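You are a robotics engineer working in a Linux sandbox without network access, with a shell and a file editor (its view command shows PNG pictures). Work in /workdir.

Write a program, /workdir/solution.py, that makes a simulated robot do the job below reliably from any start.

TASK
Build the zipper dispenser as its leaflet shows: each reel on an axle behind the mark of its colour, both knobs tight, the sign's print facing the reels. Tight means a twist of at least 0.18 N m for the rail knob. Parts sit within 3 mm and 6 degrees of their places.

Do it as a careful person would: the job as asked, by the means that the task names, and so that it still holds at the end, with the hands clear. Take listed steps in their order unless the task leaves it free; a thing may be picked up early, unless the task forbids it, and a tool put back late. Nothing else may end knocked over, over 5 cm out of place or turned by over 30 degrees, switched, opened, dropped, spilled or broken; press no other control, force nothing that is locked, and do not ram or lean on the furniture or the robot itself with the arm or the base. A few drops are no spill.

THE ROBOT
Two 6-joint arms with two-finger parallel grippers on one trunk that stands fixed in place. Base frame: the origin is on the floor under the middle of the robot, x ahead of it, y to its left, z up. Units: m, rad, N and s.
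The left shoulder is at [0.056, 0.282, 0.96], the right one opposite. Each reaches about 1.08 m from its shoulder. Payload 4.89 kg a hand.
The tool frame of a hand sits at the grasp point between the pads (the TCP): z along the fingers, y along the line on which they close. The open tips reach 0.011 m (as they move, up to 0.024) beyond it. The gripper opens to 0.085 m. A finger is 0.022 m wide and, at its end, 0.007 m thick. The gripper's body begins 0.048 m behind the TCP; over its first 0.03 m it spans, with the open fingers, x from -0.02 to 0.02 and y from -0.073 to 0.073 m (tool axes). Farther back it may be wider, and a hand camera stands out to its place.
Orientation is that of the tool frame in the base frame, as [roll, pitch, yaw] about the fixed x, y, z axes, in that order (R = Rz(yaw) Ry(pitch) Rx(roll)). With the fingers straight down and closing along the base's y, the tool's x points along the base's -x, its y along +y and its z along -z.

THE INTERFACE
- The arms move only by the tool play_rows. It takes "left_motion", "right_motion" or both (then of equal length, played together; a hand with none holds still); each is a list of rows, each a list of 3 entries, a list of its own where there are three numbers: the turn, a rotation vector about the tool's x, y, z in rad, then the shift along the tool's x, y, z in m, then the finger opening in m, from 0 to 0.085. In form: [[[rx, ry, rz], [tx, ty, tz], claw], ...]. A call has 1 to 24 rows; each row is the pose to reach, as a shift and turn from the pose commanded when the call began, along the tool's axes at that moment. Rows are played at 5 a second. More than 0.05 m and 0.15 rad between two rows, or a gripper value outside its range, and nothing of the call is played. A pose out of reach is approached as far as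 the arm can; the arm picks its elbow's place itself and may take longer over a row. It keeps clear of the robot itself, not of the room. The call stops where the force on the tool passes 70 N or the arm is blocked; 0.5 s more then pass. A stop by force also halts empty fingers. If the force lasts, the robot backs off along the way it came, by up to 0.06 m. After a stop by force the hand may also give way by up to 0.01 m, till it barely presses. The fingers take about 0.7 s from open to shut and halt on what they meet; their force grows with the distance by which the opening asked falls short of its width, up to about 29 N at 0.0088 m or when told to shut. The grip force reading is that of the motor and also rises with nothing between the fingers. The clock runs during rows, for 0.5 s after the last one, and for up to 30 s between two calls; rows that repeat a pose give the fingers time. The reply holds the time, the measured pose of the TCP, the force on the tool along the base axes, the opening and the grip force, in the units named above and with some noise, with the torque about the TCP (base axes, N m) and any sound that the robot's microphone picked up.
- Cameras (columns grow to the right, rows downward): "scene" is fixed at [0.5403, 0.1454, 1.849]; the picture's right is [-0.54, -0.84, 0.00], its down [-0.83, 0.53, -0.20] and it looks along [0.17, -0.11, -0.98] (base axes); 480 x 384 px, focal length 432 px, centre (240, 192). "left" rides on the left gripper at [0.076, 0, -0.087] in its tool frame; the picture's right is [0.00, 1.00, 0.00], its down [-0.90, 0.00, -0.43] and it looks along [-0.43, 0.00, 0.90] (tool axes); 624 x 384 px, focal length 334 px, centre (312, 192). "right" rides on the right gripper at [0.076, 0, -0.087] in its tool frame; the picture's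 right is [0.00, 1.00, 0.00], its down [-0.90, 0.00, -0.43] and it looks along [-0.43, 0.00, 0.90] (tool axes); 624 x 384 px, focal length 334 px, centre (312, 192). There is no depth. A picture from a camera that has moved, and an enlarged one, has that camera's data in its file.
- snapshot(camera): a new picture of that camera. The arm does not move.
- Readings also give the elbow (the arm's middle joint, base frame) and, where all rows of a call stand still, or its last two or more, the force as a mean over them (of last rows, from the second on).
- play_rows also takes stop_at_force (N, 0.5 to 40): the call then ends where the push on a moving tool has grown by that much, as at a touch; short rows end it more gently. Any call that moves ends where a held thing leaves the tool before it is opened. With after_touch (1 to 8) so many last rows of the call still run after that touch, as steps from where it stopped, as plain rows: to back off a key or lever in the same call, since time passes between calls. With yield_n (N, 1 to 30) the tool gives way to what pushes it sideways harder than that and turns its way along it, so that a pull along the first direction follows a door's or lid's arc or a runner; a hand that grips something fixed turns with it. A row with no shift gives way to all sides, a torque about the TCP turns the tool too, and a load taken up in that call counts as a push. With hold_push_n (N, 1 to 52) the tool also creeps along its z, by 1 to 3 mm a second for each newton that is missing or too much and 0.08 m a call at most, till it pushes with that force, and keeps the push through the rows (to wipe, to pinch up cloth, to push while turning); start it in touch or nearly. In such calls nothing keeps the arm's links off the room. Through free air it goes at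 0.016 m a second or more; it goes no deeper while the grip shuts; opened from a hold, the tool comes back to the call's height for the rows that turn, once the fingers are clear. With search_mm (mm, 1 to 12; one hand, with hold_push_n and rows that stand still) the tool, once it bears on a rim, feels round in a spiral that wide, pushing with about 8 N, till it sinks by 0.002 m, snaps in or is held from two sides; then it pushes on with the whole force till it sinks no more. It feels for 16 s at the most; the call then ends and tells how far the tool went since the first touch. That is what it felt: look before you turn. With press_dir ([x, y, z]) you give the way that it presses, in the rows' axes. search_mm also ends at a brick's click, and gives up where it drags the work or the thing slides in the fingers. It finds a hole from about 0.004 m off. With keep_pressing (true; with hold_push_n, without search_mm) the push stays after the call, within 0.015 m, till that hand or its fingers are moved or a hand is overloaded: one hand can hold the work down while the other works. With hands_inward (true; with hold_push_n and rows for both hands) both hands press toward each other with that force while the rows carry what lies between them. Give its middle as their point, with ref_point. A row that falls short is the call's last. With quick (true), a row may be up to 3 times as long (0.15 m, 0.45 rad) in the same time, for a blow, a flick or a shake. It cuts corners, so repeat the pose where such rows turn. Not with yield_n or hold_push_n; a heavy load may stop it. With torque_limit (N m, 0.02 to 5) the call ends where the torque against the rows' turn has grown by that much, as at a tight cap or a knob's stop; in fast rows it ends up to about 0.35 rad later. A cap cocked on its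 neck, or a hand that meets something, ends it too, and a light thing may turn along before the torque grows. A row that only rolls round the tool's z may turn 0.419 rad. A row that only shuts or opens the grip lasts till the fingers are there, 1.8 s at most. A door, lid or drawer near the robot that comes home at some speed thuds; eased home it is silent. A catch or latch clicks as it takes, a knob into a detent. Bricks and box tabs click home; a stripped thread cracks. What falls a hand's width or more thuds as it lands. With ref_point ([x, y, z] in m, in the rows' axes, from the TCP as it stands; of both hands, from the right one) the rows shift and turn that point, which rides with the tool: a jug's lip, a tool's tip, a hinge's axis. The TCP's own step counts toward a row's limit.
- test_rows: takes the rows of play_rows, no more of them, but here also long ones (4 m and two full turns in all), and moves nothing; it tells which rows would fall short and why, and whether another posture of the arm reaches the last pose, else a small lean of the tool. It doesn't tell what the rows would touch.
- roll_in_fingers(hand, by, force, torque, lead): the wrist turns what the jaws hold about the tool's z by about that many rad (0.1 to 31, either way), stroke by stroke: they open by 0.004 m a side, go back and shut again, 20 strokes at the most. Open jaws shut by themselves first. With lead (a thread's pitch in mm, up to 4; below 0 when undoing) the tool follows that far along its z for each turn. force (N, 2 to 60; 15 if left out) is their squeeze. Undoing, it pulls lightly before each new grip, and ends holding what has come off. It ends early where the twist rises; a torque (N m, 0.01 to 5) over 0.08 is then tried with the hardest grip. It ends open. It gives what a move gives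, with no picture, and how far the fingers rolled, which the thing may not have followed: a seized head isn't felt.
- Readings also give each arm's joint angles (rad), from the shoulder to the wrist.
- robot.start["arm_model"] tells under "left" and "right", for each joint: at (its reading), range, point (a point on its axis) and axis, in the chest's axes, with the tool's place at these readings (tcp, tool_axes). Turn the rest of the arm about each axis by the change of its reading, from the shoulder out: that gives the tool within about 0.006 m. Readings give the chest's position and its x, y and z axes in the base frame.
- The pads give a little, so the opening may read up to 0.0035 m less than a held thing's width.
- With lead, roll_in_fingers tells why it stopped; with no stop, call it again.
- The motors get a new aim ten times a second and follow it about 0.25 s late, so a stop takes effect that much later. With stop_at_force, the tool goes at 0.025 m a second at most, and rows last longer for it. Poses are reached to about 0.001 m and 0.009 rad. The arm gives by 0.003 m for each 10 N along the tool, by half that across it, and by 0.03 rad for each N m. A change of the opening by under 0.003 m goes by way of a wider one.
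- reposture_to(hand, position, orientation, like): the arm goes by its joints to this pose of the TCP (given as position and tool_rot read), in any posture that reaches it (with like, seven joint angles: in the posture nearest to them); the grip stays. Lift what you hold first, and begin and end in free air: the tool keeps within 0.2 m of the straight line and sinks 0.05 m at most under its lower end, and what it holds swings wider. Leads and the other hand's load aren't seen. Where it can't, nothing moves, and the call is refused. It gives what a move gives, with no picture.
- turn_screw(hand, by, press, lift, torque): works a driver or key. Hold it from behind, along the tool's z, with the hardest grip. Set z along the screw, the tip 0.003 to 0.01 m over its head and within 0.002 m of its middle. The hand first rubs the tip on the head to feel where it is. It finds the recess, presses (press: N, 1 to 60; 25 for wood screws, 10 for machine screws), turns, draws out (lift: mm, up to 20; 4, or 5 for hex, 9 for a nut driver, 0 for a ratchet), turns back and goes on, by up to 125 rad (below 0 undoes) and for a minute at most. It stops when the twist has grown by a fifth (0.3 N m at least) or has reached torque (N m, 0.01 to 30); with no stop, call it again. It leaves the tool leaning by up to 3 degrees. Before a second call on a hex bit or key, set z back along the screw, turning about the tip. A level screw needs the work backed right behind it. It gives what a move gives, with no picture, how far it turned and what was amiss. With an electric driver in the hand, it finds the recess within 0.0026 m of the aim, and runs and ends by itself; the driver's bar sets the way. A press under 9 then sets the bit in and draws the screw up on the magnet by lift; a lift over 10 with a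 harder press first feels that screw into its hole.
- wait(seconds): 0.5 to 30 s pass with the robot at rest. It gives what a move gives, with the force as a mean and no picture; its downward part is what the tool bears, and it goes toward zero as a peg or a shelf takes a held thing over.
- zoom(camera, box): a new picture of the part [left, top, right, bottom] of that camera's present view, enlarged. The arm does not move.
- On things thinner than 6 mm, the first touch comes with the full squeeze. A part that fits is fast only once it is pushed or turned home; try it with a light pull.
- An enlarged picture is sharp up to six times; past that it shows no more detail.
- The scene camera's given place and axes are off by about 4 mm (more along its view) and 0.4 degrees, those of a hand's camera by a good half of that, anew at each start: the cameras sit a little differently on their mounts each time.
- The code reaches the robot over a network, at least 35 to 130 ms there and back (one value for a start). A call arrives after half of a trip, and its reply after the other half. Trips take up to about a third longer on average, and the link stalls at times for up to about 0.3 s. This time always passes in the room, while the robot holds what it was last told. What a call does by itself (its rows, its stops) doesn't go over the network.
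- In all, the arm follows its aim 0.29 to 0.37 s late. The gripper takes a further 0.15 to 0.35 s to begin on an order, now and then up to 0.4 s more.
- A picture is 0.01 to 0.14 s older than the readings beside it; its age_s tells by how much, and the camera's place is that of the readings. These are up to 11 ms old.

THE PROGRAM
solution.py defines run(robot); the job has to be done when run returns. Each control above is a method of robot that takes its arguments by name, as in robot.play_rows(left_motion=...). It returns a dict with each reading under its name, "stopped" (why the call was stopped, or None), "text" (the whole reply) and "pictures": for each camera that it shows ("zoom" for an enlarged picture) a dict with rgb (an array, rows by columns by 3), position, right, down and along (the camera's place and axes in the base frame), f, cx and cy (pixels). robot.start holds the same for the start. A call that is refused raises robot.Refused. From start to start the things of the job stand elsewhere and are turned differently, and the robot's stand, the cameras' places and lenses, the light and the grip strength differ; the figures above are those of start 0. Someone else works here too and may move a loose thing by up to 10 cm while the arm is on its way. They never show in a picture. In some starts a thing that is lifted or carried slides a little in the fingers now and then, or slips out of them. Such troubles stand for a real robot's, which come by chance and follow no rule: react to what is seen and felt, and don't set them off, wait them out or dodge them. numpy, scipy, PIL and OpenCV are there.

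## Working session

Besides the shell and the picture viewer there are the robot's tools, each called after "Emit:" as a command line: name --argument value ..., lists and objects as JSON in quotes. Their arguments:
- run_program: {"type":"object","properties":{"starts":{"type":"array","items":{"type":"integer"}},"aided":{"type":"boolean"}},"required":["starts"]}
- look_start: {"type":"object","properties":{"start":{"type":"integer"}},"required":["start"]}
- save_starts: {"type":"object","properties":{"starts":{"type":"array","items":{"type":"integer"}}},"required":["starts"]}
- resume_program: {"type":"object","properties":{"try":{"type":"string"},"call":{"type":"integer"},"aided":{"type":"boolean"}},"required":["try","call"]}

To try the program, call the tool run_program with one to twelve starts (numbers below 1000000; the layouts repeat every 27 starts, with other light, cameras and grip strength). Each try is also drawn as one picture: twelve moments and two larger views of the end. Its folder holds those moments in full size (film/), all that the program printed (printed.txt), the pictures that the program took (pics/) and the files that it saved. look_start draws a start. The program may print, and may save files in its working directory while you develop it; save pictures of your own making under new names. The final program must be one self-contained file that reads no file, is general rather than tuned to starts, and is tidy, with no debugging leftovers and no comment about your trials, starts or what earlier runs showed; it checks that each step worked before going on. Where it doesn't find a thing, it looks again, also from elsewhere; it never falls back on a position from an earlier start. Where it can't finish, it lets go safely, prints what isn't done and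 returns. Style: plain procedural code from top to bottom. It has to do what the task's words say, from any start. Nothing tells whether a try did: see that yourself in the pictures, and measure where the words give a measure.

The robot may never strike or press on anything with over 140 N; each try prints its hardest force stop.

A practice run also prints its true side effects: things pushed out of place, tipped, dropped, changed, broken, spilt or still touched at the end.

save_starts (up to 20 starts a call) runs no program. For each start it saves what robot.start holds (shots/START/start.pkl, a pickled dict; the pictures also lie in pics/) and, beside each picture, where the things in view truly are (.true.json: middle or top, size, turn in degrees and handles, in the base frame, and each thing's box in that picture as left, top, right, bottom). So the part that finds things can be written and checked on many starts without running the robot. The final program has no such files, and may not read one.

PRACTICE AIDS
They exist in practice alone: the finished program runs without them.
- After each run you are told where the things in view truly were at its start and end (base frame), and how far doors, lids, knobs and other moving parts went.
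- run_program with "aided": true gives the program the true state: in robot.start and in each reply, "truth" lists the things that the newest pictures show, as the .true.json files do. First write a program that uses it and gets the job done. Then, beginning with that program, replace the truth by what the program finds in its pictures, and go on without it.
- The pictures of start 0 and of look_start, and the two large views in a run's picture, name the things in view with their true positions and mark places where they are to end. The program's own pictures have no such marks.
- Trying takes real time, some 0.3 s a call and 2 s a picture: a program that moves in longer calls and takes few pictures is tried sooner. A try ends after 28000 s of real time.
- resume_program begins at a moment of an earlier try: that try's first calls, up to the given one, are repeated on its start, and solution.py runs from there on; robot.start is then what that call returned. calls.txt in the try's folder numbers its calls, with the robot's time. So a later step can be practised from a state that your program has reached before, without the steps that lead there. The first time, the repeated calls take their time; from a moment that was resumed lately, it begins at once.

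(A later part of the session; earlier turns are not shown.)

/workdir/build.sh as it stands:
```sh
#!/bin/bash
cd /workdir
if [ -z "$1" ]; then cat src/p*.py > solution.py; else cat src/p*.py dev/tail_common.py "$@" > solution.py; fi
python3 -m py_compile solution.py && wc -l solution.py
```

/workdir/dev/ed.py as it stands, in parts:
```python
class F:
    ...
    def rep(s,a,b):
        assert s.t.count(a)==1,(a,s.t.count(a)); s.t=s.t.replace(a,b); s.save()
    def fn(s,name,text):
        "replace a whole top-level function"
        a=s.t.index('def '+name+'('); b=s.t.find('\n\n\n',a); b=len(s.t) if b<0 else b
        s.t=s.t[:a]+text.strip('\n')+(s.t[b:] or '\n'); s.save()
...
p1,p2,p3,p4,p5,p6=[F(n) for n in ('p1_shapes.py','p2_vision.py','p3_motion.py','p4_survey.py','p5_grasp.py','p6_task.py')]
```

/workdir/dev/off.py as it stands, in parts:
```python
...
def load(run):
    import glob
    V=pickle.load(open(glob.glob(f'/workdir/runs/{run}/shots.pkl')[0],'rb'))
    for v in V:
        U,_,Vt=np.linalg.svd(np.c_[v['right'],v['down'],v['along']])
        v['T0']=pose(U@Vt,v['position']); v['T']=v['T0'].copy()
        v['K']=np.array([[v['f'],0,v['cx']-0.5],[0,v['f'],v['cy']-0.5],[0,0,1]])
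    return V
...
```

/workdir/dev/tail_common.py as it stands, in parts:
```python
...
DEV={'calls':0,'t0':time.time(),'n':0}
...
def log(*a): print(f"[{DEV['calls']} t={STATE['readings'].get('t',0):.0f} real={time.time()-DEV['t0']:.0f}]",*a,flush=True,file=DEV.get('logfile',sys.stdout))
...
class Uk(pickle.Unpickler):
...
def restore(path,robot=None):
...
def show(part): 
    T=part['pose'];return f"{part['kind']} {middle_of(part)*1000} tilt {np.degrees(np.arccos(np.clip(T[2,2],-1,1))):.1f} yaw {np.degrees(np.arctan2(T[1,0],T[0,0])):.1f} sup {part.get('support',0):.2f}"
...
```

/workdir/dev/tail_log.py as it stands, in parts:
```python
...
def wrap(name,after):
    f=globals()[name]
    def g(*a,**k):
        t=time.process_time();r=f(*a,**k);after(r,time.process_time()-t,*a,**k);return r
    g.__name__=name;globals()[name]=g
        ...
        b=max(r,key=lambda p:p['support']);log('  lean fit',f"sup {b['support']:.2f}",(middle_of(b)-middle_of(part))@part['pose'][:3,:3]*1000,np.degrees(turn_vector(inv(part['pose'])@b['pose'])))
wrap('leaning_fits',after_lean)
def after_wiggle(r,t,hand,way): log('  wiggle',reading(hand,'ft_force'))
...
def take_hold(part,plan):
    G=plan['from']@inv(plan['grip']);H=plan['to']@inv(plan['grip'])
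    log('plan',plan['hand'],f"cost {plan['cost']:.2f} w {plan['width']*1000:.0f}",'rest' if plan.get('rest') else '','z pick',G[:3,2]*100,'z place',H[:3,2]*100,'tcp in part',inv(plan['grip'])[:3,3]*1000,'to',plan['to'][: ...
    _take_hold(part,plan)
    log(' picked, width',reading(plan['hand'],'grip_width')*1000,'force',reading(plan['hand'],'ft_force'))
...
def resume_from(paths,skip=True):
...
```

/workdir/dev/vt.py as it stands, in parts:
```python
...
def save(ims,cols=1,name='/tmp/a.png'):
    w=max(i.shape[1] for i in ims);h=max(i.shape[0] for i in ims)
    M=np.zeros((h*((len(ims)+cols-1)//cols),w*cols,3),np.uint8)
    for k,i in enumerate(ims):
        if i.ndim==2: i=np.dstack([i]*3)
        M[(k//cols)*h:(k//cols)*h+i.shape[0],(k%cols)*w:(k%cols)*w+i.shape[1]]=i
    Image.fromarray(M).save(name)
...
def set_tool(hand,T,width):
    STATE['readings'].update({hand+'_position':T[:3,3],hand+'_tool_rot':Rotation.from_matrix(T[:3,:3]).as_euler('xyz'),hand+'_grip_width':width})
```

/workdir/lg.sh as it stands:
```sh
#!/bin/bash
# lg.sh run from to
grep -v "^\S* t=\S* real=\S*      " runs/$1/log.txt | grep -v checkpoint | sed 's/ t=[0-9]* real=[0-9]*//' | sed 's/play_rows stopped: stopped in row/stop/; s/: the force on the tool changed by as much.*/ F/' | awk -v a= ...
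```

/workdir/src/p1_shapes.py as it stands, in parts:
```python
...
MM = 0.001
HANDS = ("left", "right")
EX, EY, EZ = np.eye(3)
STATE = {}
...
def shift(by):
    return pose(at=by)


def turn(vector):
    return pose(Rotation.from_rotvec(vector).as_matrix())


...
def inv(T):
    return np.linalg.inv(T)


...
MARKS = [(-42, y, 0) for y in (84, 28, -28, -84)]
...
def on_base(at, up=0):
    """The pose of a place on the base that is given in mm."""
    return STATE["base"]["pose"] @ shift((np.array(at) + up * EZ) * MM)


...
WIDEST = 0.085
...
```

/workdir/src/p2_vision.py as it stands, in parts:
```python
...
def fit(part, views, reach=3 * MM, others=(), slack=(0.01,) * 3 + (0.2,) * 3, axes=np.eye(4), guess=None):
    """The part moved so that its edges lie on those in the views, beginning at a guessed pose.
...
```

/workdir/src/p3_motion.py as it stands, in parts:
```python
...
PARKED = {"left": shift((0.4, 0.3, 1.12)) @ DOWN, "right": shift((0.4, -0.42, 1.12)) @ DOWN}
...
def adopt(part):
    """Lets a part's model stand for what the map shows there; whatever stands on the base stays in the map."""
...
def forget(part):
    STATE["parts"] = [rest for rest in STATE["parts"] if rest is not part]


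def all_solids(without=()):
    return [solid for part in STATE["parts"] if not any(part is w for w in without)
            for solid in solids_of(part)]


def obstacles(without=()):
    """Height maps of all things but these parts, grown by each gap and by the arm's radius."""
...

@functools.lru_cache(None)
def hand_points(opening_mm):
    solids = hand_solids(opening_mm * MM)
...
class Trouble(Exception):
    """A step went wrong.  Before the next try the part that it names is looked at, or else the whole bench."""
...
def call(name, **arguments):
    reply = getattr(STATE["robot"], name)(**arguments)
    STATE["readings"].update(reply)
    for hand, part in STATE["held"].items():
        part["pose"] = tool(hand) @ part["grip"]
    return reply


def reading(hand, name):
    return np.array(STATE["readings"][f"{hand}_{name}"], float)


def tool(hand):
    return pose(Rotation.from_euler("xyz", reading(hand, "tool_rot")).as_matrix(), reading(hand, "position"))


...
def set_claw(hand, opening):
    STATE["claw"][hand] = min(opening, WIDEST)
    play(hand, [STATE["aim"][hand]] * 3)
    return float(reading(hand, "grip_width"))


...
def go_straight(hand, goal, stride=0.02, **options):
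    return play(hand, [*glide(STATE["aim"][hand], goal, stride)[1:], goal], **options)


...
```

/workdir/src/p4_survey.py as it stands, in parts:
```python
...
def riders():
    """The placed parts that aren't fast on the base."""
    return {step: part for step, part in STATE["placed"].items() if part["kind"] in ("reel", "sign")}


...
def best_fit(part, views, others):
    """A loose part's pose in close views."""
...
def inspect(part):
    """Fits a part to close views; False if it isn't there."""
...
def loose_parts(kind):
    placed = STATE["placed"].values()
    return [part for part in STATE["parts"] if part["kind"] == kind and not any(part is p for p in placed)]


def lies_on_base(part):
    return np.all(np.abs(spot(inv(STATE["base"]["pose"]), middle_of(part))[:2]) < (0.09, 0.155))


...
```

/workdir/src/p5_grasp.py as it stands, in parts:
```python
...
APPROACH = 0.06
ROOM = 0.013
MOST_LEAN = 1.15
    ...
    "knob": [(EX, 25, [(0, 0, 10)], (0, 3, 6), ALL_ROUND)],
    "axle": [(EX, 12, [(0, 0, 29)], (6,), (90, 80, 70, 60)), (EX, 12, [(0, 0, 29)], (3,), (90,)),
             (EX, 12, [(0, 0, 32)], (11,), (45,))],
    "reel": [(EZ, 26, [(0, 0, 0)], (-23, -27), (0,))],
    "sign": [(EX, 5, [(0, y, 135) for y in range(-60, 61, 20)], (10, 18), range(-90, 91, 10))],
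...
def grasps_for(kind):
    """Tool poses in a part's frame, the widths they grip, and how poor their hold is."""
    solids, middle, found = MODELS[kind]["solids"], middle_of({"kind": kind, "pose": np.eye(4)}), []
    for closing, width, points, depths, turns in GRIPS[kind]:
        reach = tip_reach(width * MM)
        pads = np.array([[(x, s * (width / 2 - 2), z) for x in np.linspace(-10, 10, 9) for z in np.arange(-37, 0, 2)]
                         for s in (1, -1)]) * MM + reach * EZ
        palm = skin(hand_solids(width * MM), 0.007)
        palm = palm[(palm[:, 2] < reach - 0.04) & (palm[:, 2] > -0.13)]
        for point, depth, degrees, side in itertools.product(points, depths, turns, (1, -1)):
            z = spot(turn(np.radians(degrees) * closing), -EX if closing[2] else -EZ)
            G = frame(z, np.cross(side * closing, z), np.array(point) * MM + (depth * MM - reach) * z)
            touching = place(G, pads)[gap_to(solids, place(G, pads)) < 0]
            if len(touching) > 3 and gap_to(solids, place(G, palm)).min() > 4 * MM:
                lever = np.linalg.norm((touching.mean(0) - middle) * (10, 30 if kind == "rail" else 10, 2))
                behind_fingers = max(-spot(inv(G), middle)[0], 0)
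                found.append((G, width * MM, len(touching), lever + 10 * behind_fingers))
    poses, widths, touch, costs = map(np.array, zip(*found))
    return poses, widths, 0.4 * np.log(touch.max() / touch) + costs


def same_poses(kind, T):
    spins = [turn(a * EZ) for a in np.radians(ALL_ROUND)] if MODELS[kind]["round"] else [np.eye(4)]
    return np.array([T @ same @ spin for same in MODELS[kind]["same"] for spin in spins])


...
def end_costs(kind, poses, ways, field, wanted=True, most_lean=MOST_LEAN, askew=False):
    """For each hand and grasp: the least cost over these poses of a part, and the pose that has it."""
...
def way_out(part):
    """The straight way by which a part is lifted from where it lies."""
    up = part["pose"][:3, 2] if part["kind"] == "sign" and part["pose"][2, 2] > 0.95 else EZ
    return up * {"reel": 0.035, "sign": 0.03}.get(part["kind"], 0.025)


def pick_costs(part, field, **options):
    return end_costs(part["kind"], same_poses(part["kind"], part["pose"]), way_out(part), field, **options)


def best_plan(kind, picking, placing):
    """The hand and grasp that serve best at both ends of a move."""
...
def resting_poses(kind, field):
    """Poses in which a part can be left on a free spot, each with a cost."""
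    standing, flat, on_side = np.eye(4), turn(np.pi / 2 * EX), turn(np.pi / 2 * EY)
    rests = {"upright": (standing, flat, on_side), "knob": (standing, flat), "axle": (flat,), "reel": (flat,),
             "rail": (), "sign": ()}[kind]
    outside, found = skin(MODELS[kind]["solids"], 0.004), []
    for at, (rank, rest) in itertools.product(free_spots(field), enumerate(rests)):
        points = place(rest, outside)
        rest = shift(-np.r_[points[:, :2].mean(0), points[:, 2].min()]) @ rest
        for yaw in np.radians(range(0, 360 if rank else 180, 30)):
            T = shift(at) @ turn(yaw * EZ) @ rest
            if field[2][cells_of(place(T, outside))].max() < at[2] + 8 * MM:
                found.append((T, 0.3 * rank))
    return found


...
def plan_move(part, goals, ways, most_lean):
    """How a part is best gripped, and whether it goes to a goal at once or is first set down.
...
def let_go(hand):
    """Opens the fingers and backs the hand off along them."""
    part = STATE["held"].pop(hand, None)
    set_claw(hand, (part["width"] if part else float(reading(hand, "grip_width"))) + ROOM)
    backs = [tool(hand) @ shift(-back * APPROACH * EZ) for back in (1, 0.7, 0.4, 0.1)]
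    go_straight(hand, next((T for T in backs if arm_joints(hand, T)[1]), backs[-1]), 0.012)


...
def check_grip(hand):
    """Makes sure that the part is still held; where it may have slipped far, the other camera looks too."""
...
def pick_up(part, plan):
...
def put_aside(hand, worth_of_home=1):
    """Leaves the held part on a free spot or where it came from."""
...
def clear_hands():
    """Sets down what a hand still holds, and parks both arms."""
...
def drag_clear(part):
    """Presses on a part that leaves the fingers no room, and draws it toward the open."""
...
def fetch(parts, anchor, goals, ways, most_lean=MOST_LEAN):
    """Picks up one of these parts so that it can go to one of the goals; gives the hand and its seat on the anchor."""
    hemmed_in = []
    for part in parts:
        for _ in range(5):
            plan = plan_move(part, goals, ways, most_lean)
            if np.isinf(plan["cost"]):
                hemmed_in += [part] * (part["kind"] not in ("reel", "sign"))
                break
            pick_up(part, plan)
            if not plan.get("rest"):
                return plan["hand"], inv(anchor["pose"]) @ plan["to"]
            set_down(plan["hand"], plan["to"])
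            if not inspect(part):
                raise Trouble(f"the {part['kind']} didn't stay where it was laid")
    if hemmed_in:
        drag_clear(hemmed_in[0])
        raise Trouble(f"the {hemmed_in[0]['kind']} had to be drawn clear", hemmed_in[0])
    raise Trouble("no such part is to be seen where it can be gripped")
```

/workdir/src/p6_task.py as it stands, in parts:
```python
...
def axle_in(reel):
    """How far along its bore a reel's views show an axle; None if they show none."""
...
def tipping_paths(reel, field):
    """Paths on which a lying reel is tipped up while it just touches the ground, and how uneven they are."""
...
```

```bash
cd /workdir && cat > dev/inject.py <<'EOF'
# practice only: lets a carried part fall, to exercise the recovery
DROPS={}
_play=play
def play(hand,poses,**options):
    part=STATE['held'].get(hand)
    f=sys._getframe(1);names=[]
    while f: names.append(f.f_code.co_name);f=f.f_back
    if part and names[0]=='travel' and 'insert' in names and len(poses)>8 and DROPS.get(part['kind']):
        key=(part['kind'],len(STATE['placed']))
        if key not in DEV.setdefault('dropped',set()):
            DEV['dropped'].add(key);share=DROPS[part['kind']].pop(0)
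            if share is not None:
                _play(hand,poses[:max(2,int(share*len(poses)))],**options)
                log('DROP',show(part))
                set_claw(hand,part['width']+0.012);call('wait',seconds=1.5);set_claw(hand,0)
                return 'the held thing left the tool'
    return _play(hand,poses,**options)
def truth_log(kind):
    for t in DEV.get('truth',[]):
        if kind in str(t.get('name','')): log('   truth',str(t)[:260])
def after_lever(r,t,reel): log('  levered',r,show(reel),reading(r,'ft_force'),reading(r,'grip_width'))
wrap('lever_up',after_lever)
def after_aside(r,t,hand,*a): log('  put aside',hand)
wrap('put_aside',after_aside)
def after_stand(r,t,reel,mark): log('  stood up',show(reel))
wrap('stand_up',after_stand)
EOF
cat > /tmp/run.py <<'EOF'
MOST_TRIES=3
DROPS.update(reel=[0.45,0.75,0.25,0.6])
resume_from(['022_start9/ck_968'])
EOF
./build.sh dev/tail_log.py dev/inject.py /tmp/run.py; sed -n '966,970p' runs/022_start9/calls.txt
```

```text
2629 solution.py
966 1467.8 s play_rows
967 1467.9 s zoom
968 1468.0 s zoom
969 1468.5 s test_rows
970 1472.3 s play_rows
```

Emit:
resume_program --try "022_start9" --call 968 --aided true

```text
start 9: the program ran to its end; ended at 1811 s after 288 calls; force stops 0; side effects: none; picture: runs/025_start9/film.png
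truly, at the start (base frame, m): slotted upright middle [0.706, -0.363, 0.781], turned -105.0 degrees; slotted upright middle [0.802, -0.197, 0.792], turned -90.0 degrees; slotted upright middle [0.945, -0.201, 0.781], turned -9.0 degrees; slotted upright middle [0.861, -0.126, 0.787], turned 177.0 degrees; slotted upright middle [0.717, -0.197, 0.792], turned -90.0 degrees; reel axle middle [0.653, 0.408, 0.767], turned 180.0 degrees; black zipper tape reel middle [0.744, 0.298, 0.791], turned 180.0 degrees; reel axle middle [0.653, 0.318, 0.767], turned 180.0 degrees; pink zipper tape reel middle [0.863, 0.418, 0.791], turned 180.0 degrees; reel axle middle [0.647, -0.142, 0.767], turned 180.0 degrees; teal zipper tape reel middle [0.745, 0.418, 0.791], turned 180.0 degrees; reel axle middle [0.647, -0.232, 0.767], turned 180.0 degrees; yellow zipper tape reel middle [0.862, 0.298, 0.791], turned 180.0 degrees; guide rail middle [0.657, 0.073, 0.756], turned -90.0 degrees; header sign middle [0.897, -0.197, 0.828], turned -90.0 degrees; rail knob middle [0.654, 0.253, 0.759], turned -90.0 degrees
truly, at the end (base frame, m): slotted upright middle [0.812, 0.073, 0.796], turned -90.0 degrees; slotted upright middle [0.812, 0.129, 0.796], turned -90.0 degrees; slotted upright middle [0.812, -0.039, 0.796], turned 90.0 degrees; slotted upright middle [0.812, 0.017, 0.796], turned -91.0 degrees; slotted upright middle [0.813, 0.185, 0.796], turned -90.0 degrees; reel axle middle [0.812, 0.116, 0.839], turned 99.0 degrees; black zipper tape reel middle [0.812, 0.115, 0.85], turned 119.0 degrees; reel axle middle [0.653, 0.318, 0.767], turned 180.0 degrees; pink zipper tape reel middle [0.863, 0.418, 0.791], turned 180.0 degrees; reel axle middle [0.648, -0.142, 0.767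], turned 180.0 degrees; teal zipper tape reel middle [0.745, 0.418, 0.791], turned 180.0 degrees; reel axle middle [0.648, -0.232, 0.767], turned 180.0 degrees; yellow zipper tape reel middle [0.863, 0.298, 0.791], turned 180.0 degrees; guide rail middle [0.737, 0.073, 0.778], turned -90.0 degrees; header sign middle [0.897, -0.197, 0.828], turned -90.0 degrees; rail knob middle [0.736, 0.202, 0.795], turned -109.0 degrees
Looking the bench over again: the left arm stopped on its way: the held thing left the tool
(reel)
  File "solution.py", line 2503, in g
    t=time.process_time();r=f(*a,**k);after(r,time.process_time()-t,*a,**k);return r
                            ~^^^^^^^^
  File "solution.py", line 2295, in lever_up
    take_hold(reel, {"hand": hand, "from": paths[path, 0], "grip": inv(grasps[grasp]), "width": width})
    ~~~~~~~~~^^^^^^^^^^^^^^^^^^^^^^^^^^^^^^^^^^^^^^^^^^^^^^^^^^^^^^^^^^^^^^^^^^^^^^^^^^^^^^^^^^^^^^^^^^
  File "solution.py", line 2539, in take_hold
    G=plan['from']@inv(plan['grip']);H=plan['to']@inv(plan['grip'])
                                       ~~~~^^^^^^
KeyError: 'to'
```

```bash
cd /workdir; ./lg.sh 025_start9 0 9999 200 | grep -v "refit\|wander\|push left" | tail -32; ls runs/025_start9 | grep "ck_\|inspect_reel"
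```

```text
    try: _run(robot)
         ~~~~^^^^^^^
  File "solution.py", line 2427, in run
    build()
    ~~~~~^^
  File "solution.py", line 2414, in build
    STATE["placed"][step, at] = take_step(step, at)
                                ~~~~~~~~~^^^^^^^^^^
  File "solution.py", line 2397, in take_step
    return step(at)
  File "solution.py", line 2570, in g
                                                                   ~^^^^
  File "solution.py", line 2328, in fit_reel
    stand_up(reel, mark)
    ~~~~~~~~^^^^^^^^^^^^
  File "solution.py", line 2503, in g
    t=time.process_time();r=f(*a,**k);after(r,time.process_time()-t,*a,**k);return r
                            ~^^^^^^^^
  File "solution.py", line 2311, in stand_up
    hand = lever_up(reel)
  File "solution.py", line 2503, in g
    t=time.process_time();r=f(*a,**k);after(r,time.process_time()-t,*a,**k);return r
                            ~^^^^^^^^
  File "solution.py", line 2295, in lever_up
    take_hold(reel, {"hand": hand, "from": paths[path, 0], "grip": inv(grasps[grasp]), "width": width})
    ~~~~~~~~~^^^^^^^^^^^^^^^^^^^^^^^^^^^^^^^^^^^^^^^^^^^^^^^^^^^^^^^^^^^^^^^^^^^^^^^^^^^^^^^^^^^^^^^^^^
  File "solution.py", line 2539, in take_hold
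    G=plan['from']@inv(plan['grip']);H=plan['to']@inv(plan['grip'])
                                       ~~~~^^^^^^
KeyError: 'to'

[1256] END 8
ck_1047_clear_hands.pkl
ck_1051_clear_hands.pkl
ck_1249_reel.pkl
ck_968_reel.pkl
o0976_inspect_reel.jpg
o0992_check_grip_axle.jpg
o0996_check_grip_axle.jpg
o1002_check_grip_axle.jpg
o1026_inspect_reel.jpg
o1042_check_grip_reel.jpg
o1256_inspect_reel.jpg
```

```bash
cd /workdir && grep "^\[" runs/025_start9/log.txt > /tmp/l; sed 's/ t=[0-9]* real=/ r/' /tmp/l | grep -v "refit\|wander\|push left\|checkpoint" | cut -c1-190 | head -60; sed -i "s/H=plan\['to'\]@inv/H=plan.get('to',plan['from'])@inv/; s/plan\['cost'\]:.2f} w/plan.get('cost',0):.2f} w/; s/'to',plan\['to'\]\[:3,3\]/'to',plan.get('to',plan['from'])[:3,3]/" dev/tail_log.py; grep -n "plan.get" dev/tail_log.py | cut -c1-120
```

```text
[968 r1139] resumed (np.float64(0.0023650281539878094), '/workdir/runs/022_start9/ck_968_reel.pkl')
[968 r1139] ===== fit_reel ((-42, 84, 0),)
[976 r1152] inspect True reel [744.4 298.1 790.7] tilt 89.9 yaw 0.1 sup 0.73 cpu 1.2
[982 r1159] inspect True axle [652.5 408.2 767. ] tilt 89.7 yaw -0.0 sup 0.76 cpu 0.8
[982 r1159]   plan_move cost 0.88 cpu 0
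[982 r1159] plan left cost 0.88 w 12  z pick [  0.1  16.9 -98.6] z place [  0.  -17.6 -98.4] tcp in part [ -0.  -18.8  32.3] to [744.4 298.1 790.7] skew 0
[990 r1170]  picked, width 12.0 force [ 0.6 -0.5 -0.2]
[992 r1173]  fingers check_grip axle  n 49 sup 0.67 w 12.0 moved [-1.1  0.1  0.2] [-0.   0.1  0.1] off square 0.3 cpu 0
[996 r1181]  fingers check_grip axle SLIPPED n 47 sup 0.63 w 12.0 moved [-2.4  0.6  2.4] [ 0.  -1.4 -0.2] off square 1.4 cpu 0
[1002 r1188]  fingers check_grip axle  n 142 sup 0.66 w 12.0 moved [-1.2  0.4  0.3] [ 0.  -0.5 -0.1] off square 0.5 cpu 0
[1011 r1205]  fingers take_aim axle SLIPPED n 94 sup 0.65 w 12.0 moved [-1.7  0.4  0.3] [-0.1 -0.9  0.4] off square 1.1 l 0.56 [-0.1 -0.1  0.1] r 0.88 [-0.5 -0.4 -0. ] cpu 1
[1017 r1224]   let go left
[1026 r1235] inspect True reel [743.6 298.3 790.3] tilt 90.0 yaw 0.6 sup 0.77 cpu 1.0
[1026 r1235]   axle_in -0.0006848875175456959
[1031 r1242]   pinch 45.0 49.099999999999994
[1032 r1244]   pinch 63.36977503509139 63.4
[1033 r1245]   plan_move cost 0.42 cpu 0
[1033 r1245] plan left cost 0.42 w 26  z pick [   0.    0. -100.] z place [   0.    0. -100.] tcp in part [47.5 -0.   0. ] to [813.1 157.4 819.9] skew 0
[1040 r1251]  picked, width 25.9 force [-0.3  0.   0.6]
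[1042 r1255]  fingers check_grip reel  n 113 sup 0.84 w 25.9 moved [-0.  -0.5 -0.3] [-0.2 -0.  -0. ] off square 0.5 cpu 0
[1044 r1258] DROP reel [801.5 182.7 920.8] tilt 89.7 yaw -78.4 sup 0.77
[1047 r1266] TROUBLE the left arm stopped on its way: the held thing left the tool
[1047 r1266] ===== clear_hands ()
[1047 r1266] TROUBLE the reel isn't in the fingers
[1049 r1268]   let go left
[1051 r1270] ===== clear_hands ()
[1249 r1476] survey 64 cpu 110
[1249 r1476]      base [801.4  73.9 758.9] tilt 0.0 yaw -0.1 sup 0.00 lik 0.00
[1249 r1476]      sign [ 896.8 -196.5  827.3] tilt 5.9 yaw -0.1 sup 0.77 lik 1.00
[1249 r1476]      reel [862.2 298.7 791.5] tilt 90.5 yaw 0.1 sup 0.68 lik 0.91
[1249 r1476]      reel [812.4 115.9 849.1] tilt 1.1 yaw 0.0 sup 0.65 lik 0.99
[1249 r1476]      reel [744.2 418.5 791.3] tilt 90.1 yaw 0.2 sup 0.66 lik 0.91
[1249 r1476]      reel [862.6 418.2 792.6] tilt 90.0 yaw 0.3 sup 0.67 lik 0.80
[1249 r1476]      axle [ 648.2 -231.2  765.6] tilt 90.7 yaw -0.0 sup 0.71 lik 0.91
[1249 r1476]      axle [ 648.  -141.4  765.9] tilt 90.9 yaw -0.5 sup 0.62 lik 0.89
[1249 r1476]      axle [1005.9  -87.7  760.5] tilt 90.0 yaw 1.5 sup 0.61 lik 0.69
[1249 r1476]      axle [652.3 319.1 763. ] tilt 91.7 yaw 0.4 sup 0.54 lik 0.84
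[1249 r1476]      ? axle [1005.7  -76.7  760.3] tilt 90.4 yaw 1.7 sup 0.60 lik 0.69
[1249 r1476]      ? axle [749.2 318.3 763.8] tilt 90.5 yaw 91.1 sup 0.60 lik 0.62
[1249 r1476] ===== fit_reel ((-42, 84, 0),)
[1256 r1496] inspect True reel [812.1 115.7 849.4] tilt 0.2 yaw 0.0 sup 0.81 cpu 0.7
[1256 r1496]   axle_in -0.008368665111218143
[1256 r1497] Traceback (most recent call last):
[1256 r1497] END 8
41:    G=plan['from']@inv(plan['grip']);H=plan.get('to',plan['from'])@inv(plan['grip'])
42:    log('plan',plan['hand'],f"cost {plan.get('cost',0):.2f} w {plan['width']*1000:.0f}",'rest' if plan.get('rest') el
```

View /workdir/runs/025_start9/o1256_inspect_reel.jpg

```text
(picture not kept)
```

```bash
cd /workdir && cat dev/ed.py; f=$(ls runs/025_start9/pics/*.true.json start0/pics/*.true.json 2>/dev/null | head -1); echo $f; python3 - <<EOF
import json
d=json.load(open("$f"))
for t in (d if isinstance(d,list) else d.get('things',d)):
    if 'reel' in str(t) or 'sign' in str(t) or 'rail' in str(t): print(str(t)[:230])
EOF
```

```text
class F:
    def __init__(s,name): s.name='/workdir/src/'+name; s.t=open(s.name).read()
    def rep(s,a,b):
        assert s.t.count(a)==1,(a,s.t.count(a)); s.t=s.t.replace(a,b); s.save()
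    def fn(s,name,text):
        "replace a whole top-level function"
        a=s.t.index('def '+name+'('); b=s.t.find('\n\n\n',a); b=len(s.t) if b<0 else b
        s.t=s.t[:a]+text.strip('\n')+(s.t[b:] or '\n'); s.save()
    def save(s): open(s.name,'w').write(s.t)
p1,p2,p3,p4,p5,p6=[F(n) for n in ('p1_shapes.py','p2_vision.py','p3_motion.py','p4_survey.py','p5_grasp.py','p6_task.py')]
Traceback (most recent call last):
  File "<stdin>", line 2, in <module>
FileNotFoundError: [Errno 2] No such file or directory: ''
```

```bash
cd /workdir; ls; f=$(find shots start0 -name "*.true.json" 2>/dev/null | head -1); echo $f; [ -n "$f" ] && python3 - <<EOF
import json
d=json.load(open("$f"))
for t in (d if isinstance(d,list) else d.get('things',d)):
    if 'reel' in str(t) or 'sign' in str(t) or 'rail' in str(t): print(str(t)[:230])
EOF
grep -n "def lever_up\|def tipping_paths\|def stand_up" src/p6_task.py
```

```text
__pycache__
build.sh
dev
lg.sh
mont.py
pics
runs
shots
solution.py
src
start0
tr.py
shots/3/pics/000_scene.true.json
{'name': 'reel axle', 'centre': [0.653, 0.408, 0.767], 'size': [0.012, 0.012, 0.049], 'yaw': 180.0, 'tilt': 90, 'foot_top_z': [0.761, 0.773], 'box': [126, 325, 143, 343]}
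{'name': 'black zipper tape reel', 'centre': [0.744, 0.298, 0.791], 'size': [0.084, 0.084, 0.026], 'yaw': 180.0, 'tilt': 90, 'foot_top_z': [0.747, 0.835], 'box': [123, 259, 155, 290]}
{'name': 'reel axle', 'centre': [0.653, 0.318, 0.767], 'size': [0.012, 0.012, 0.049], 'yaw': 180.0, 'tilt': 90, 'foot_top_z': [0.761, 0.773], 'box': [152, 298, 169, 315]}
{'name': 'pink zipper tape reel', 'centre': [0.863, 0.418, 0.791], 'size': [0.084, 0.084, 0.026], 'yaw': 180.0, 'tilt': 90, 'foot_top_z': [0.747, 0.835], 'box': [53, 261, 87, 293]}
{'name': 'reel axle', 'centre': [0.647, -0.142, 0.767], 'size': [0.012, 0.012, 0.049], 'yaw': 180.0, 'tilt': 90, 'foot_top_z': [0.761, 0.773], 'box': [278, 171, 293, 186]}
{'name': 'teal zipper tape reel', 'centre': [0.745, 0.418, 0.791], 'size': [0.084, 0.084, 0.026], 'yaw': 180.0, 'tilt': 90, 'foot_top_z': [0.747, 0.835], 'box': [86, 295, 119, 328]}
{'name': 'reel axle', 'centre': [0.647, -0.232, 0.767], 'size': [0.012, 0.012, 0.049], 'yaw': 180.0, 'tilt': 90, 'foot_top_z': [0.761, 0.773], 'box': [301, 148, 315, 163]}
{'name': 'yellow zipper tape reel', 'centre': [0.862, 0.298, 0.791], 'size': [0.084, 0.084, 0.026], 'yaw': 180.0, 'tilt': 90, 'foot_top_z': [0.747, 0.835], 'box': [90, 226, 123, 257]}
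{'name': 'guide rail', 'centre': [0.657, 0.073, 0.756], 'size': [0.28, 0.016, 0.014], 'yaw': -90.0, 'tilt': 0, 'foot_top_z': [0.749, 0.763], 'box': [188, 195, 266, 276]}
{'name': 'header sign', 'centre': [0.894, -0.197, 0.828], 'size': [0.16, 0.005, 0.15], 'yaw': -90.0, 'tilt': 3, 'foot_top_z': [0.753, 0.903], 'box': [208, 60, 254, 128]}
{'name': 'rail knob', 'centre': [0.661, 0.241, 0.759], 'size': [0.026, 0.026, 0.02], 'yaw': -88.0, 'tilt': 0, 'foot_top_z': [0.749, 0.769], 'box': [175, 276, 186, 286]}
184:def tipping_paths(reel, field):
200:def lever_up(reel):
222:def stand_up(reel, mark):
```

```bash
cd /workdir && mkdir -p bak && cp -r src bak/src_0740 && python3 - <<'EOF'
exec(open('dev/ed.py').read())
a=p6.t.index('def tipping_paths(');b=p6.t.index('def stand_up(')
p6.t=p6.t[:a]+p6.t[b:];p6.save()
p6.fn('stand_up','''
def stand_up(reel, mark):
    """Stands a fallen reel in the cradle that it came from or on a free spot; a lying one leaves its axle behind."""
    picking = pick_costs(reel, obstacles([reel]))
    plan, offset = best_plan("reel", picking, picking), axle_in(reel)
    if np.isinf(plan["cost"]):
        drag_clear(reel)
        raise Trouble("the reel had to be drawn clear", reel)
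    pick_up(reel, plan)
    if offset is not None and abs(reel["home"][2, 2]) > 0.5:
        adopt({"kind": "axle", "pose": reel["lay"] @ shift(offset * EZ)})
    reel["home"] = STATE["cradles"].get(mark, reel["home"])
    put_aside(plan["hand"])
    if not inspect(reel) or abs(reel["pose"][2, 2]) > 0.1:
        raise Trouble("the reel didn't stay where it was stood", reel)
''')
p6.rep('''    plan, offset = best_plan("reel", picking, picking), axle_in(reel)
''','''    plan, offset, lay = best_plan("reel", picking, picking), axle_in(reel), reel["pose"]
''')
p6.rep('''abs(reel["home"][2, 2]) > 0.5:
        adopt({"kind": "axle", "pose": reel["lay"] @ shift(offset * EZ)})''','''abs(lay[2, 2]) > 0.5:
        adopt({"kind": "axle", "pose": lay @ shift(offset * EZ)})''')
p5.rep('''    "reel": [(EZ, 26, [(0, 0, 0)], (-23, -27), (0,))],''','''    "reel": [(EZ, 26, [(0, 0, 0)], (-23, -27), (0,)), (EX, 84, [(0, 0, 10)], (14,), (30, 40, 50, 60))],''')
p5.rep('''                found.append((G, width * MM, len(touching), lever + 10 * behind_fingers))''','''                found.append((G, width * MM, len(touching), lever + 10 * behind_fingers + 5 * is_snug(width * MM)))''')
p5.rep('''@functools.lru_cache(None)
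def grasps_for(kind):''','''def is_snug(width):
    """Whether the open fingers only just pass a thing of this width."""
    return width + ROOM > WIDEST


@functools.lru_cache(None)
def grasps_for(kind):''')
p5.rep('''    return up * {"reel": 0.035, "sign": 0.03}.get(part["kind"], 0.025)''','''    return up * {"reel": 0.035 + 0.02 * abs(part["pose"][2, 2]), "sign": 0.03}.get(part["kind"], 0.025)''')
p5.rep('''    backs = [tool(hand) @ shift(-back * APPROACH * EZ) for back in (1, 0.7, 0.4, 0.1)]''','''    if part and is_snug(part["width"]):
        go_straight(hand, shift(0.025 * EZ) @ STATE["aim"][hand], 0.005)
    backs = [tool(hand) @ shift(-back * APPROACH * EZ) for back in (1, 0.7, 0.4, 0.1)]''')
p5.rep('''    "axle": [(EX, 12, [(0, 0, 29)], (6,), (90, 80, 70, 60)), (EX, 12, [(0, 0, 29)], (3,), (90,)),
             (EX, 12, [(0, 0, 32)], (11,), (45,))],''','''    "axle": [(EX, 12, [(0, 0, 29)], (6,), (90, 80, 70, 60)), (EX, 12, [(0, 0, 29)], (3,), (90,)),
             (EX, 12, [(0, 0, 32)], (11,), (45,))],''')
EOF
cat > /tmp/t.py <<'EOF'
exec(open('/workdir/dev/vt.py').read())
G,w,c=grasps_for('reel');print(w,c)
is_in_reach=lambda *a:True
for ck in ['025_start9/ck_1249','022_start7/ck_1469']:
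    Uk.memo_.clear();restore(glob.glob('/workdir/runs/'+ck+'*')[0])
    reel=[p for p in loose_parts('reel') if abs(p['pose'][2,2])>0.5][0];print(show(reel))
    field=obstacles([reel]);picking=pick_costs(reel,field);print(picking[0])
    plan=best_plan('reel',picking,picking);print(plan['cost'],plan['hand'],(plan['from']@inv(plan['grip']))[:3,2])
    home=STATE['cradles'].get(MARKS[0]);print(home is not None)
    if home is not None:
        print(end_costs('reel',same_poses('reel',home),0.035*EZ,field)[0])
EOF
python3 /tmp/t.py
```

```text
[0.  0.  0.  0.  0.1 0.1 0.1 0.1 0.1 0.1 0.1 0.1] [0.3 0.3 0.4 0.4 5.3 5.2 5.3 5.2 5.3 5.2 5.4 5.3]
reel [812.4 115.9 849.1] tilt 1.1 yaw 0.0 sup 0.65
[[inf inf inf inf 0.3 0.2 0.4 0.4 0.7 0.6 1.  0.9]
 [inf inf inf inf 0.3 0.2 0.4 0.4 0.6 0.6 0.9 0.8]]
5.688834776123851 right [ 0.3  0.4 -0.9]
True
[[0.2 0.2 0.2 0.2 inf inf inf inf 0.4 0.4 0.3 0.3]
 [0.9 0.9 0.9 0.9 inf inf inf inf 0.7 0.7 1.1 1.1]]
reel [758.1 241.4 774. ] tilt 12.1 yaw -0.0 sup 0.62
[[inf inf inf inf 0.1 0.2 0.3 0.3 0.4 0.4 0.7 0.6]
 [inf inf inf inf 0.5 0.4 0.3 0.2 0.4 0.4 0.6 0.6]]
5.568653624016017 left [-0.3  0.2 -0.9]
False
```

```bash
cd /workdir && python3 - <<'EOF'
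exec(open('dev/ed.py').read())
p5.rep("(14,), (30, 40, 50, 60))],","(14,), (50,))],")
p6.rep('''    reel["home"] = STATE["cradles"].get(mark, reel["home"])
    put_aside(plan["hand"])''','''    reel["home"] = STATE["cradles"].get(mark, lay)
    put_aside(plan["hand"], 1 if mark in STATE["cradles"] else -1)''')
EOF
python3 /tmp/t.py; sed -i '/after_lever/d' dev/inject.py; ./build.sh dev/tail_log.py dev/inject.py /tmp/run.py; cat /tmp/run.py
```

```text
[0.  0.  0.  0.  0.1 0.1] [0.3 0.3 0.4 0.4 5.3 5.2]
reel [812.4 115.9 849.1] tilt 1.1 yaw 0.0 sup 0.65
[[inf inf inf inf 0.7 0.6]
 [inf inf inf inf 0.6 0.6]]
6.357823205080358 right [ 0.4  0.7 -0.7]
True
[[0.2 0.2 0.2 0.2 0.4 0.4]
 [0.9 0.9 0.9 0.9 0.7 0.7]]
reel [758.1 241.4 774. ] tilt 12.1 yaw -0.0 sup 0.62
[[inf inf inf inf 0.4 0.4]
 [inf inf inf inf 0.4 0.4]]
5.985930933843474 right [ 0.4  0.5 -0.8]
False
2595 solution.py
MOST_TRIES=3
DROPS.update(reel=[0.45,0.75,0.25,0.6])
resume_from(['022_start9/ck_968'])
```

```bash
cd /workdir && cat > /tmp/run.py <<'EOF'
MOST_TRIES=3
DROPS.update(reel=[0.45,0.25])
STEPS={k:v for k,v in list(STEPS.items())[:9]}
resume_from(['022_start9/ck_968'])
_sweep=sweep
def sweep(hand,rows):
    if len(rows)==1: raise SystemError('enough')
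    return _sweep(hand,rows)
EOF
./build.sh dev/tail_log.py dev/inject.py /tmp/run.py
```

```text
2600 solution.py
```

Emit:
resume_program --try "022_start9" --call 968 --aided true

```text
start 9: the program ran to its end; ended at 2315 s after 652 calls; force stops 0; side effects: none; picture: runs/026_start9/film.png
truly, at the start (base frame, m): slotted upright middle [0.706, -0.363, 0.781], turned -105.0 degrees; slotted upright middle [0.802, -0.197, 0.792], turned -90.0 degrees; slotted upright middle [0.945, -0.201, 0.781], turned -9.0 degrees; slotted upright middle [0.861, -0.126, 0.787], turned 177.0 degrees; slotted upright middle [0.717, -0.197, 0.792], turned -90.0 degrees; reel axle middle [0.653, 0.408, 0.767], turned 180.0 degrees; black zipper tape reel middle [0.744, 0.298, 0.791], turned 180.0 degrees; reel axle middle [0.653, 0.318, 0.767], turned 180.0 degrees; pink zipper tape reel middle [0.863, 0.418, 0.791], turned 180.0 degrees; reel axle middle [0.647, -0.142, 0.767], turned 180.0 degrees; teal zipper tape reel middle [0.745, 0.418, 0.791], turned 180.0 degrees; reel axle middle [0.647, -0.232, 0.767], turned 180.0 degrees; yellow zipper tape reel middle [0.862, 0.298, 0.791], turned 180.0 degrees; guide rail middle [0.657, 0.073, 0.756], turned -90.0 degrees; header sign middle [0.897, -0.197, 0.828], turned -90.0 degrees; rail knob middle [0.654, 0.253, 0.759], turned -90.0 degrees
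truly, at the end (base frame, m): slotted upright middle [0.812, 0.074, 0.796], turned -90.0 degrees; slotted upright middle [0.812, 0.129, 0.796], turned -90.0 degrees; slotted upright middle [0.812, -0.039, 0.796], turned 90.0 degrees; slotted upright middle [0.812, 0.017, 0.796], turned -91.0 degrees; slotted upright middle [0.813, 0.185, 0.796], turned -90.0 degrees; reel axle middle [0.812, 0.103, 0.795], turned 100.0 degrees; black zipper tape reel middle [0.812, 0.158, 0.82], turned 0.0 degrees; reel axle middle [0.653, 0.318, 0.767], turned 180.0 degrees; pink zipper tape reel middle [0.863, 0.418, 0.791], turned 180.0 degrees; teal zipper tape reel middle [0.745, 0.418, 0.791], turned 180.0 degrees; reel axle middle [0.648, -0.232, 0.767], turned 180.0 degrees; yellow zipper tape reel middle [0.863, 0.298, 0.791], turned 180.0 degrees; guide rail middle [0.737, 0.073, 0.778], turned -90.0 degrees; header sign middle [0.897, -0.197, 0.828], turned -90.0 degrees; rail knob middle [0.736, 0.202, 0.795], turned -109.0 degrees; rail knob middle [0.736, -0.054, 0.795], turned 109.0 degrees
Looking the bench over again: the left arm stopped on its way: the held thing left the tool
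Looking the bench over again: the axle isn't where it was
Traceback (most recent call last):
  File "solution.py", line 2545, in run
    try: _run(robot)
         ~~~~^^^^^^^
  File "solution.py", line 2395, in run
    build()
    ~~~~~^^
  File "solution.py", line 2385, in build
    views = sweep("right", [-0.09]) + sweep("left", [0.09])
            ~~~~~^^^^^^^^^^^^^^^^^^
  File "solution.py", line 2599, in sweep
    if len(rows)==1: raise SystemError('enough')
                     ^^^^^^^^^^^^^^^^^^^^^^^^^^^
SystemError: enough
```

```bash
cd /workdir; ./lg.sh 026_start9 1249 9999 200 | grep -v "refit\|wander\|push left" | head -70; ls runs/026_start9 | grep "ck_\|inspect_\|map"
```

```text
[1249] survey 64 cpu 106
[1249] ===== fit_reel ((-42, 84, 0),)
[1256] inspect True reel [812.1 114.9 849.6] tilt 0.1 yaw -0.0 sup 0.80 cpu 0.7
[1256]   axle_in -0.007870851796322631
[1256] plan right cost 6.39 w 84  z pick [ 38.4  66.4 -64.1] z place [ 38.4  66.4 -64.1] tcp in part [0.  2.  8.3] to [812.1 114.9 849.6] skew 0
[1266]  picked, width 82.19999999999999 force [ 0.  -0.7  0.1]
[1268]  fingers check_grip reel  n 124 sup 0.89 w 82.2 moved [-0.1 -0.2  0.5] [ 0.   0.1 -0. ] off square 0.2 cpu 0
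[1272]  fingers check_grip reel  n 123 sup 0.88 w 82.2 moved [-0.1 -0.1  0.3] [-0.  -0.1  0. ] off square 0.3 cpu 0
[1276]     stop 18 (right hand) F
[1279]   let go right
[1279]   put aside right
[1287] inspect True reel [742.5 297.9 789.8] tilt 90.2 yaw -180.0 sup 0.76 cpu 1.0
[1287]   stood up reel [742.5 297.9 789.8] tilt 90.2 yaw -180.0 sup 0.76
[1287]   axle_in None
[1296] inspect False axle [812.2 114.9 841.7] tilt 0.1 yaw -0.0 sup 0.00 cpu 4.6
[1296] TROUBLE the axle isn't where it was
[1296] ===== clear_hands ()
[1299] ===== clear_hands ()
[1513] survey 67 cpu 133
[1513] ===== fit_reel ((-42, 84, 0),)
[1519] inspect True reel [742.7 297.4 790. ] tilt 90.0 yaw -0.1 sup 0.76 cpu 0.8
[1519]   axle_in None
[1525] inspect True axle [811.6  99.3 787.3] tilt 24.0 yaw 153.5 sup 0.74 cpu 0.7
[1525]   plan_move cost inf cpu 0
[1535] inspect True axle [ 647.7 -142.1  765.8] tilt 90.4 yaw -0.3 sup 0.76 cpu 1.0
[1535]   plan_move cost 0.50 cpu 0
[1535] plan left cost 0.50 w 12  z pick [  0.   18.  -98.4] z place [ -0.  -17.4 -98.5] tcp in part [ -0.  -18.8  32.3] to [742.7 297.4 790. ] skew 0
[1545]  picked, width 11.4 force [-0.7  0.8  0.1]
[1547]  fingers check_grip axle  n 44 sup 0.69 w 11.4 moved [ 0.3 -0.3 -0.2] [-0.   0.   0.2] off square 0.2 cpu 0
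[1551]  fingers check_grip axle SLIPPED n 49 sup 0.66 w 11.4 moved [-1.1  0.8  3. ] [ 0.  -0.3 -0.2] off square 0.3 cpu 0
[1557]  fingers check_grip axle  n 135 sup 0.71 w 11.4 moved [-0.5  0.5 -0.4] [ 0. -1. -0.] off square 1.0 cpu 0
[1566]  fingers take_aim axle SLIPPED n 91 sup 0.65 w 11.4 moved [-1.8  0.7 -1. ] [-0.1 -0.9  0.5] off square 0.9 l 0.72 [ 0.1 -0.3 -0. ] r 0.90 [-0.2 -0.1 -0.1] cpu 1
[1572]   let go left
[1581] inspect True reel [742.7 297.4 789.8] tilt 90.2 yaw -0.0 sup 0.77 cpu 1.0
[1581]   axle_in -0.00020583382317812537
[1586]   pinch 45.0 49.099999999999994
[1587]   pinch 62.41166764635625 62.0
[1588]   plan_move cost 0.61 cpu 0
[1588] plan left cost 0.61 w 26  z pick [-50.    0.3 -86.6] z place [   0.    0. -100.] tcp in part [47.5  0.  -0. ] to [812.3 158.2 819.9] skew 0
[1595]  picked, width 25.8 force [ 0.3 -0.7  0.5]
[1597]  fingers check_grip reel  n 112 sup 0.86 w 25.8 moved [-0.2  0.5 -0.3] [ 0.3  0.  -0.1] off square 0.4 cpu 0
[1600]  fingers check_grip reel  n 113 sup 0.82 w 25.8 moved [-0.4  0.4 -0.5] [ 0.3  0.  -0.1] off square 0.4 cpu 0
[1607]  fingers take_aim reel  n 287 sup 0.80 w 25.8 moved [-0.5  0.2  0.1] [ 0.3 -0.   0.1] off square 0.3 l 0.79 [0.4 0.5 0.6] r 0.73 [-0.9 -0.6  0.2] cpu 0
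[1611]     stop 2 (left hand) F
[1613]   let go left
[1615] ===== clear_hands ()
[1620] Traceback (most recent call last):
[1620] END 9
ck_1047_clear_hands.pkl
ck_1051_clear_hands.pkl
ck_1249_reel.pkl
ck_1296_clear_hands.pkl
ck_1299_clear_hands.pkl
ck_1513_reel.pkl
ck_1615_clear_hands.pkl
ck_968_reel.pkl
map1249.png
map1513.png
o0976_inspect_reel.jpg
o0982_inspect_axle.jpg
o0992_check_grip_axle.jpg
o0996_check_grip_axle.jpg
o1002_check_grip_axle.jpg
o1026_inspect_reel.jpg
o1042_check_grip_reel.jpg
o1256_inspect_reel.jpg
o1268_check_grip_reel.jpg
o1272_check_grip_reel.jpg
o1287_inspect_reel.jpg
o1296_inspect_axle.jpg
o1519_inspect_reel.jpg
o1525_inspect_axle.jpg
o1535_inspect_axle.jpg
o1547_check_grip_axle.jpg
o1551_check_grip_axle.jpg
o1557_check_grip_axle.jpg
o1581_inspect_reel.jpg
o1597_check_grip_reel.jpg
o1600_check_grip_reel.jpg
```

View /workdir/runs/026_start9/o1525_inspect_axle.jpg

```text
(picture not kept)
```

```bash
cd /workdir && python3 - <<'EOF'
exec(open('dev/ed.py').read())
p5.rep('''             (EX, 12, [(0, 0, 32)], (11,), (45,))],''','''             (EX, 12, [(0, 0, 32)], (11,), (45,)), (EX, 12, [(0, 0, 20)], (6,), (30, 20, 10, 0))],''')
p5.rep('''"axle": (flat,), "reel": (flat,),
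             "rail": (), "sign": ()}[kind]''','''"axle": (flat, standing),
             "reel": (flat,), "rail": (), "sign": ()}[kind]''')
p4.fn('leaning_fits','''
def rival_fits(part, views, others, slack):
    """Fits that begin at several leans of a sign, or at several shifts of an axle along its length."""
    changes = {"sign": [turn(lean * EY) for lean in np.linspace(-0.12, 0.12, 13)],
               "axle": [shift(z * EZ) for z in np.linspace(-0.012, 0.012, 7)]}.get(part["kind"], ())
    return [fit(dict(part, pose=part["pose"] @ change), views, 2.5 * MM, others, slack, part["pose"])
            for change in changes]
''')
p4.t=p4.t.replace('leaning_fits','rival_fits');p4.save()
p5.rep('''            if np.isinf(plan["cost"]):
                hemmed_in += [part] * (part["kind"] not in ("reel", "sign"))
                break
''','''            if np.isinf(plan["cost"]):
                hemmed_in += [part] * (part["kind"] not in ("reel", "sign"))
                break
''')
p5.rep('''                raise Trouble(f"the {part['kind']} didn't stay where it was laid")
    if hemmed_in:''','''                raise Trouble(f"the {part['kind']} didn't stay where it was laid")
        if hemmed_in and lies_on_base(hemmed_in[0]):
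            break
    if hemmed_in:''')
EOF
sed -i 's/leaning_fits/rival_fits/' dev/tail_log.py
cat > /tmp/t.py <<'EOF'
exec(open('/workdir/dev/vt.py').read())
G,w,c=grasps_for('axle');print(len(w),c)
is_in_reach=lambda *a:True
Uk.memo_.clear();restore(glob.glob('/workdir/runs/026_start9/ck_1615*')[0])
reel=[p for p in loose_parts('reel')][0]
axle=[p for p in loose_parts('axle') if lies_on_base(p)][0];print(show(axle))
axle.update(best_fit(axle,axle['views'],all_solids([axle])));print(show(axle))
goals=same_poses('axle',reel['pose']);ways=0.043*goals[:,:3,2]
for h in HANDS: set_tool(h,PARKED[h],0.03);STATE['aim'][h]=PARKED[h]
for p in riders().values(): forget(p)
def test():
    t=time.time();plan=plan_move(axle,goals,ways,MOST_LEAN);print(plan['cost'],plan.get('rest'),time.time()-t)
    if np.isfinite(plan['cost']): print(plan['hand'],(plan['from']@inv(plan['grip']))[:3,2],plan['to'][:3,2],plan['to'][:3,3])
test()
def go_to_best(hand,poses,costs,**k):
    print('presses free',len(poses),poses[np.argsort(costs)][:2,:3,[0,2]].reshape(-1,6) if len(poses) else '');return False
set_claw=lambda *a:0
for dx,dy,yaw in [(0,0,0),(0,8,0),(-15,0,10),(0,0,20)]:
    axle['pose']=on_base((11+dx,28+dy,6))@turn(np.radians(yaw)*EZ)@turn(np.pi/2*EY);test()
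    try: drag_clear(axle)
    except Trouble as e: print(e)
EOF
python3 /tmp/t.py
```

```text
20 [0.6 0.3 0.6 0.3 0.5 0.3 0.7 0.4 0.7 0.4 0.5 0.3 0.1 0.  0.2 0.1 0.1 0.1 0.1 0.1]
axle [811.6  99.3 787.3] tilt 24.0 yaw 153.5 sup 0.74
axle [811.7 102.7 795.1] tilt 24.0 yaw 153.5 sup 0.90
inf None 0.23421597480773926
inf None 0.202545166015625
presses free 0 
there is no way to the axle
inf None 0.21784472465515137
presses free 0 
there is no way to the axle
inf None 0.21547341346740723
presses free 0 
there is no way to the axle
inf None 0.2228105068206787
presses free 0 
there is no way to the axle
```

```bash
cd /workdir && cat > /tmp/t2.py <<'EOF'
exec(open('/workdir/dev/vt.py').read())
import re
for f in sorted(glob.glob('/workdir/runs/02[012]*/log.txt')):
    calls=sorted({int(m) for m in re.findall(r'^\[(\d+) [^\n]*play_rows stopped[^\n]*held thing left',open(f).read(),re.M)})
    for c in calls:
        cks=sorted((int(os.path.basename(p).split('_')[1]),p) for p in glob.glob(os.path.dirname(f)+'/ck_*clear_hands.pkl'))
        ck=[p for n,p in cks if c<=n<c+6]
        if not ck: print(f,c,'no ck');continue
        Uk.memo_.clear();restore(ck[0])
        for h,p in STATE['held'].items(): print(f[14:26],c,p['kind'],'from',p['home'][:3,3]*1000,'moved',(p['pose']-p['home'])[:3,3]*1000)
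        if not STATE['held']: print(f[14:26],c,'at lift')
EOF
python3 /tmp/t2.py; cat runs/022_start{4,7,10}/log.txt runs/020_start{1,7,10}/log.txt | grep -c "picked, width"; for r in runs/02[012]*; do echo $r $(grep -c "picked, width" $r/log.txt) $(grep -c "check_grip.*SLIPPED" $r/log.txt); done
```

```text
020_start7/l 251 upright from [ 717.4 -231.2  765.3] moved [ 96.6 260.3  16.7]
022_start10/ 388 upright from [ 802.1 -359.9  756.2] moved [  8.8 248.   46.9]
022_start4/l 513 at lift
022_start4/l 514 at lift
022_start4/l 598 at lift
022_start4/l 863 upright from [ 771.  -508.1  750.6] moved [18.7 55.4 32.9]
022_start7/l 1232 reel from [744.2 198.6 790.9] moved [ 37.6 -85.7 107.7]
68
runs/020_start1 18 8
runs/020_start10 8 6
runs/020_start11 18 3
runs/020_start3 19 4
runs/020_start7 4 4
runs/020_start8 19 2
runs/020_start9 7 2
runs/021_start0
runs/022_start10 3 0
runs/022_start12 0 0
runs/022_start13 8 2
runs/022_start14 3 0
runs/022_start4 21 6
runs/022_start7 14 6
runs/022_start9 18 6grep: runs/021_start0/log.txt: No such file or directory
grep: runs/021_start0/log.txt: No such file or directory
```

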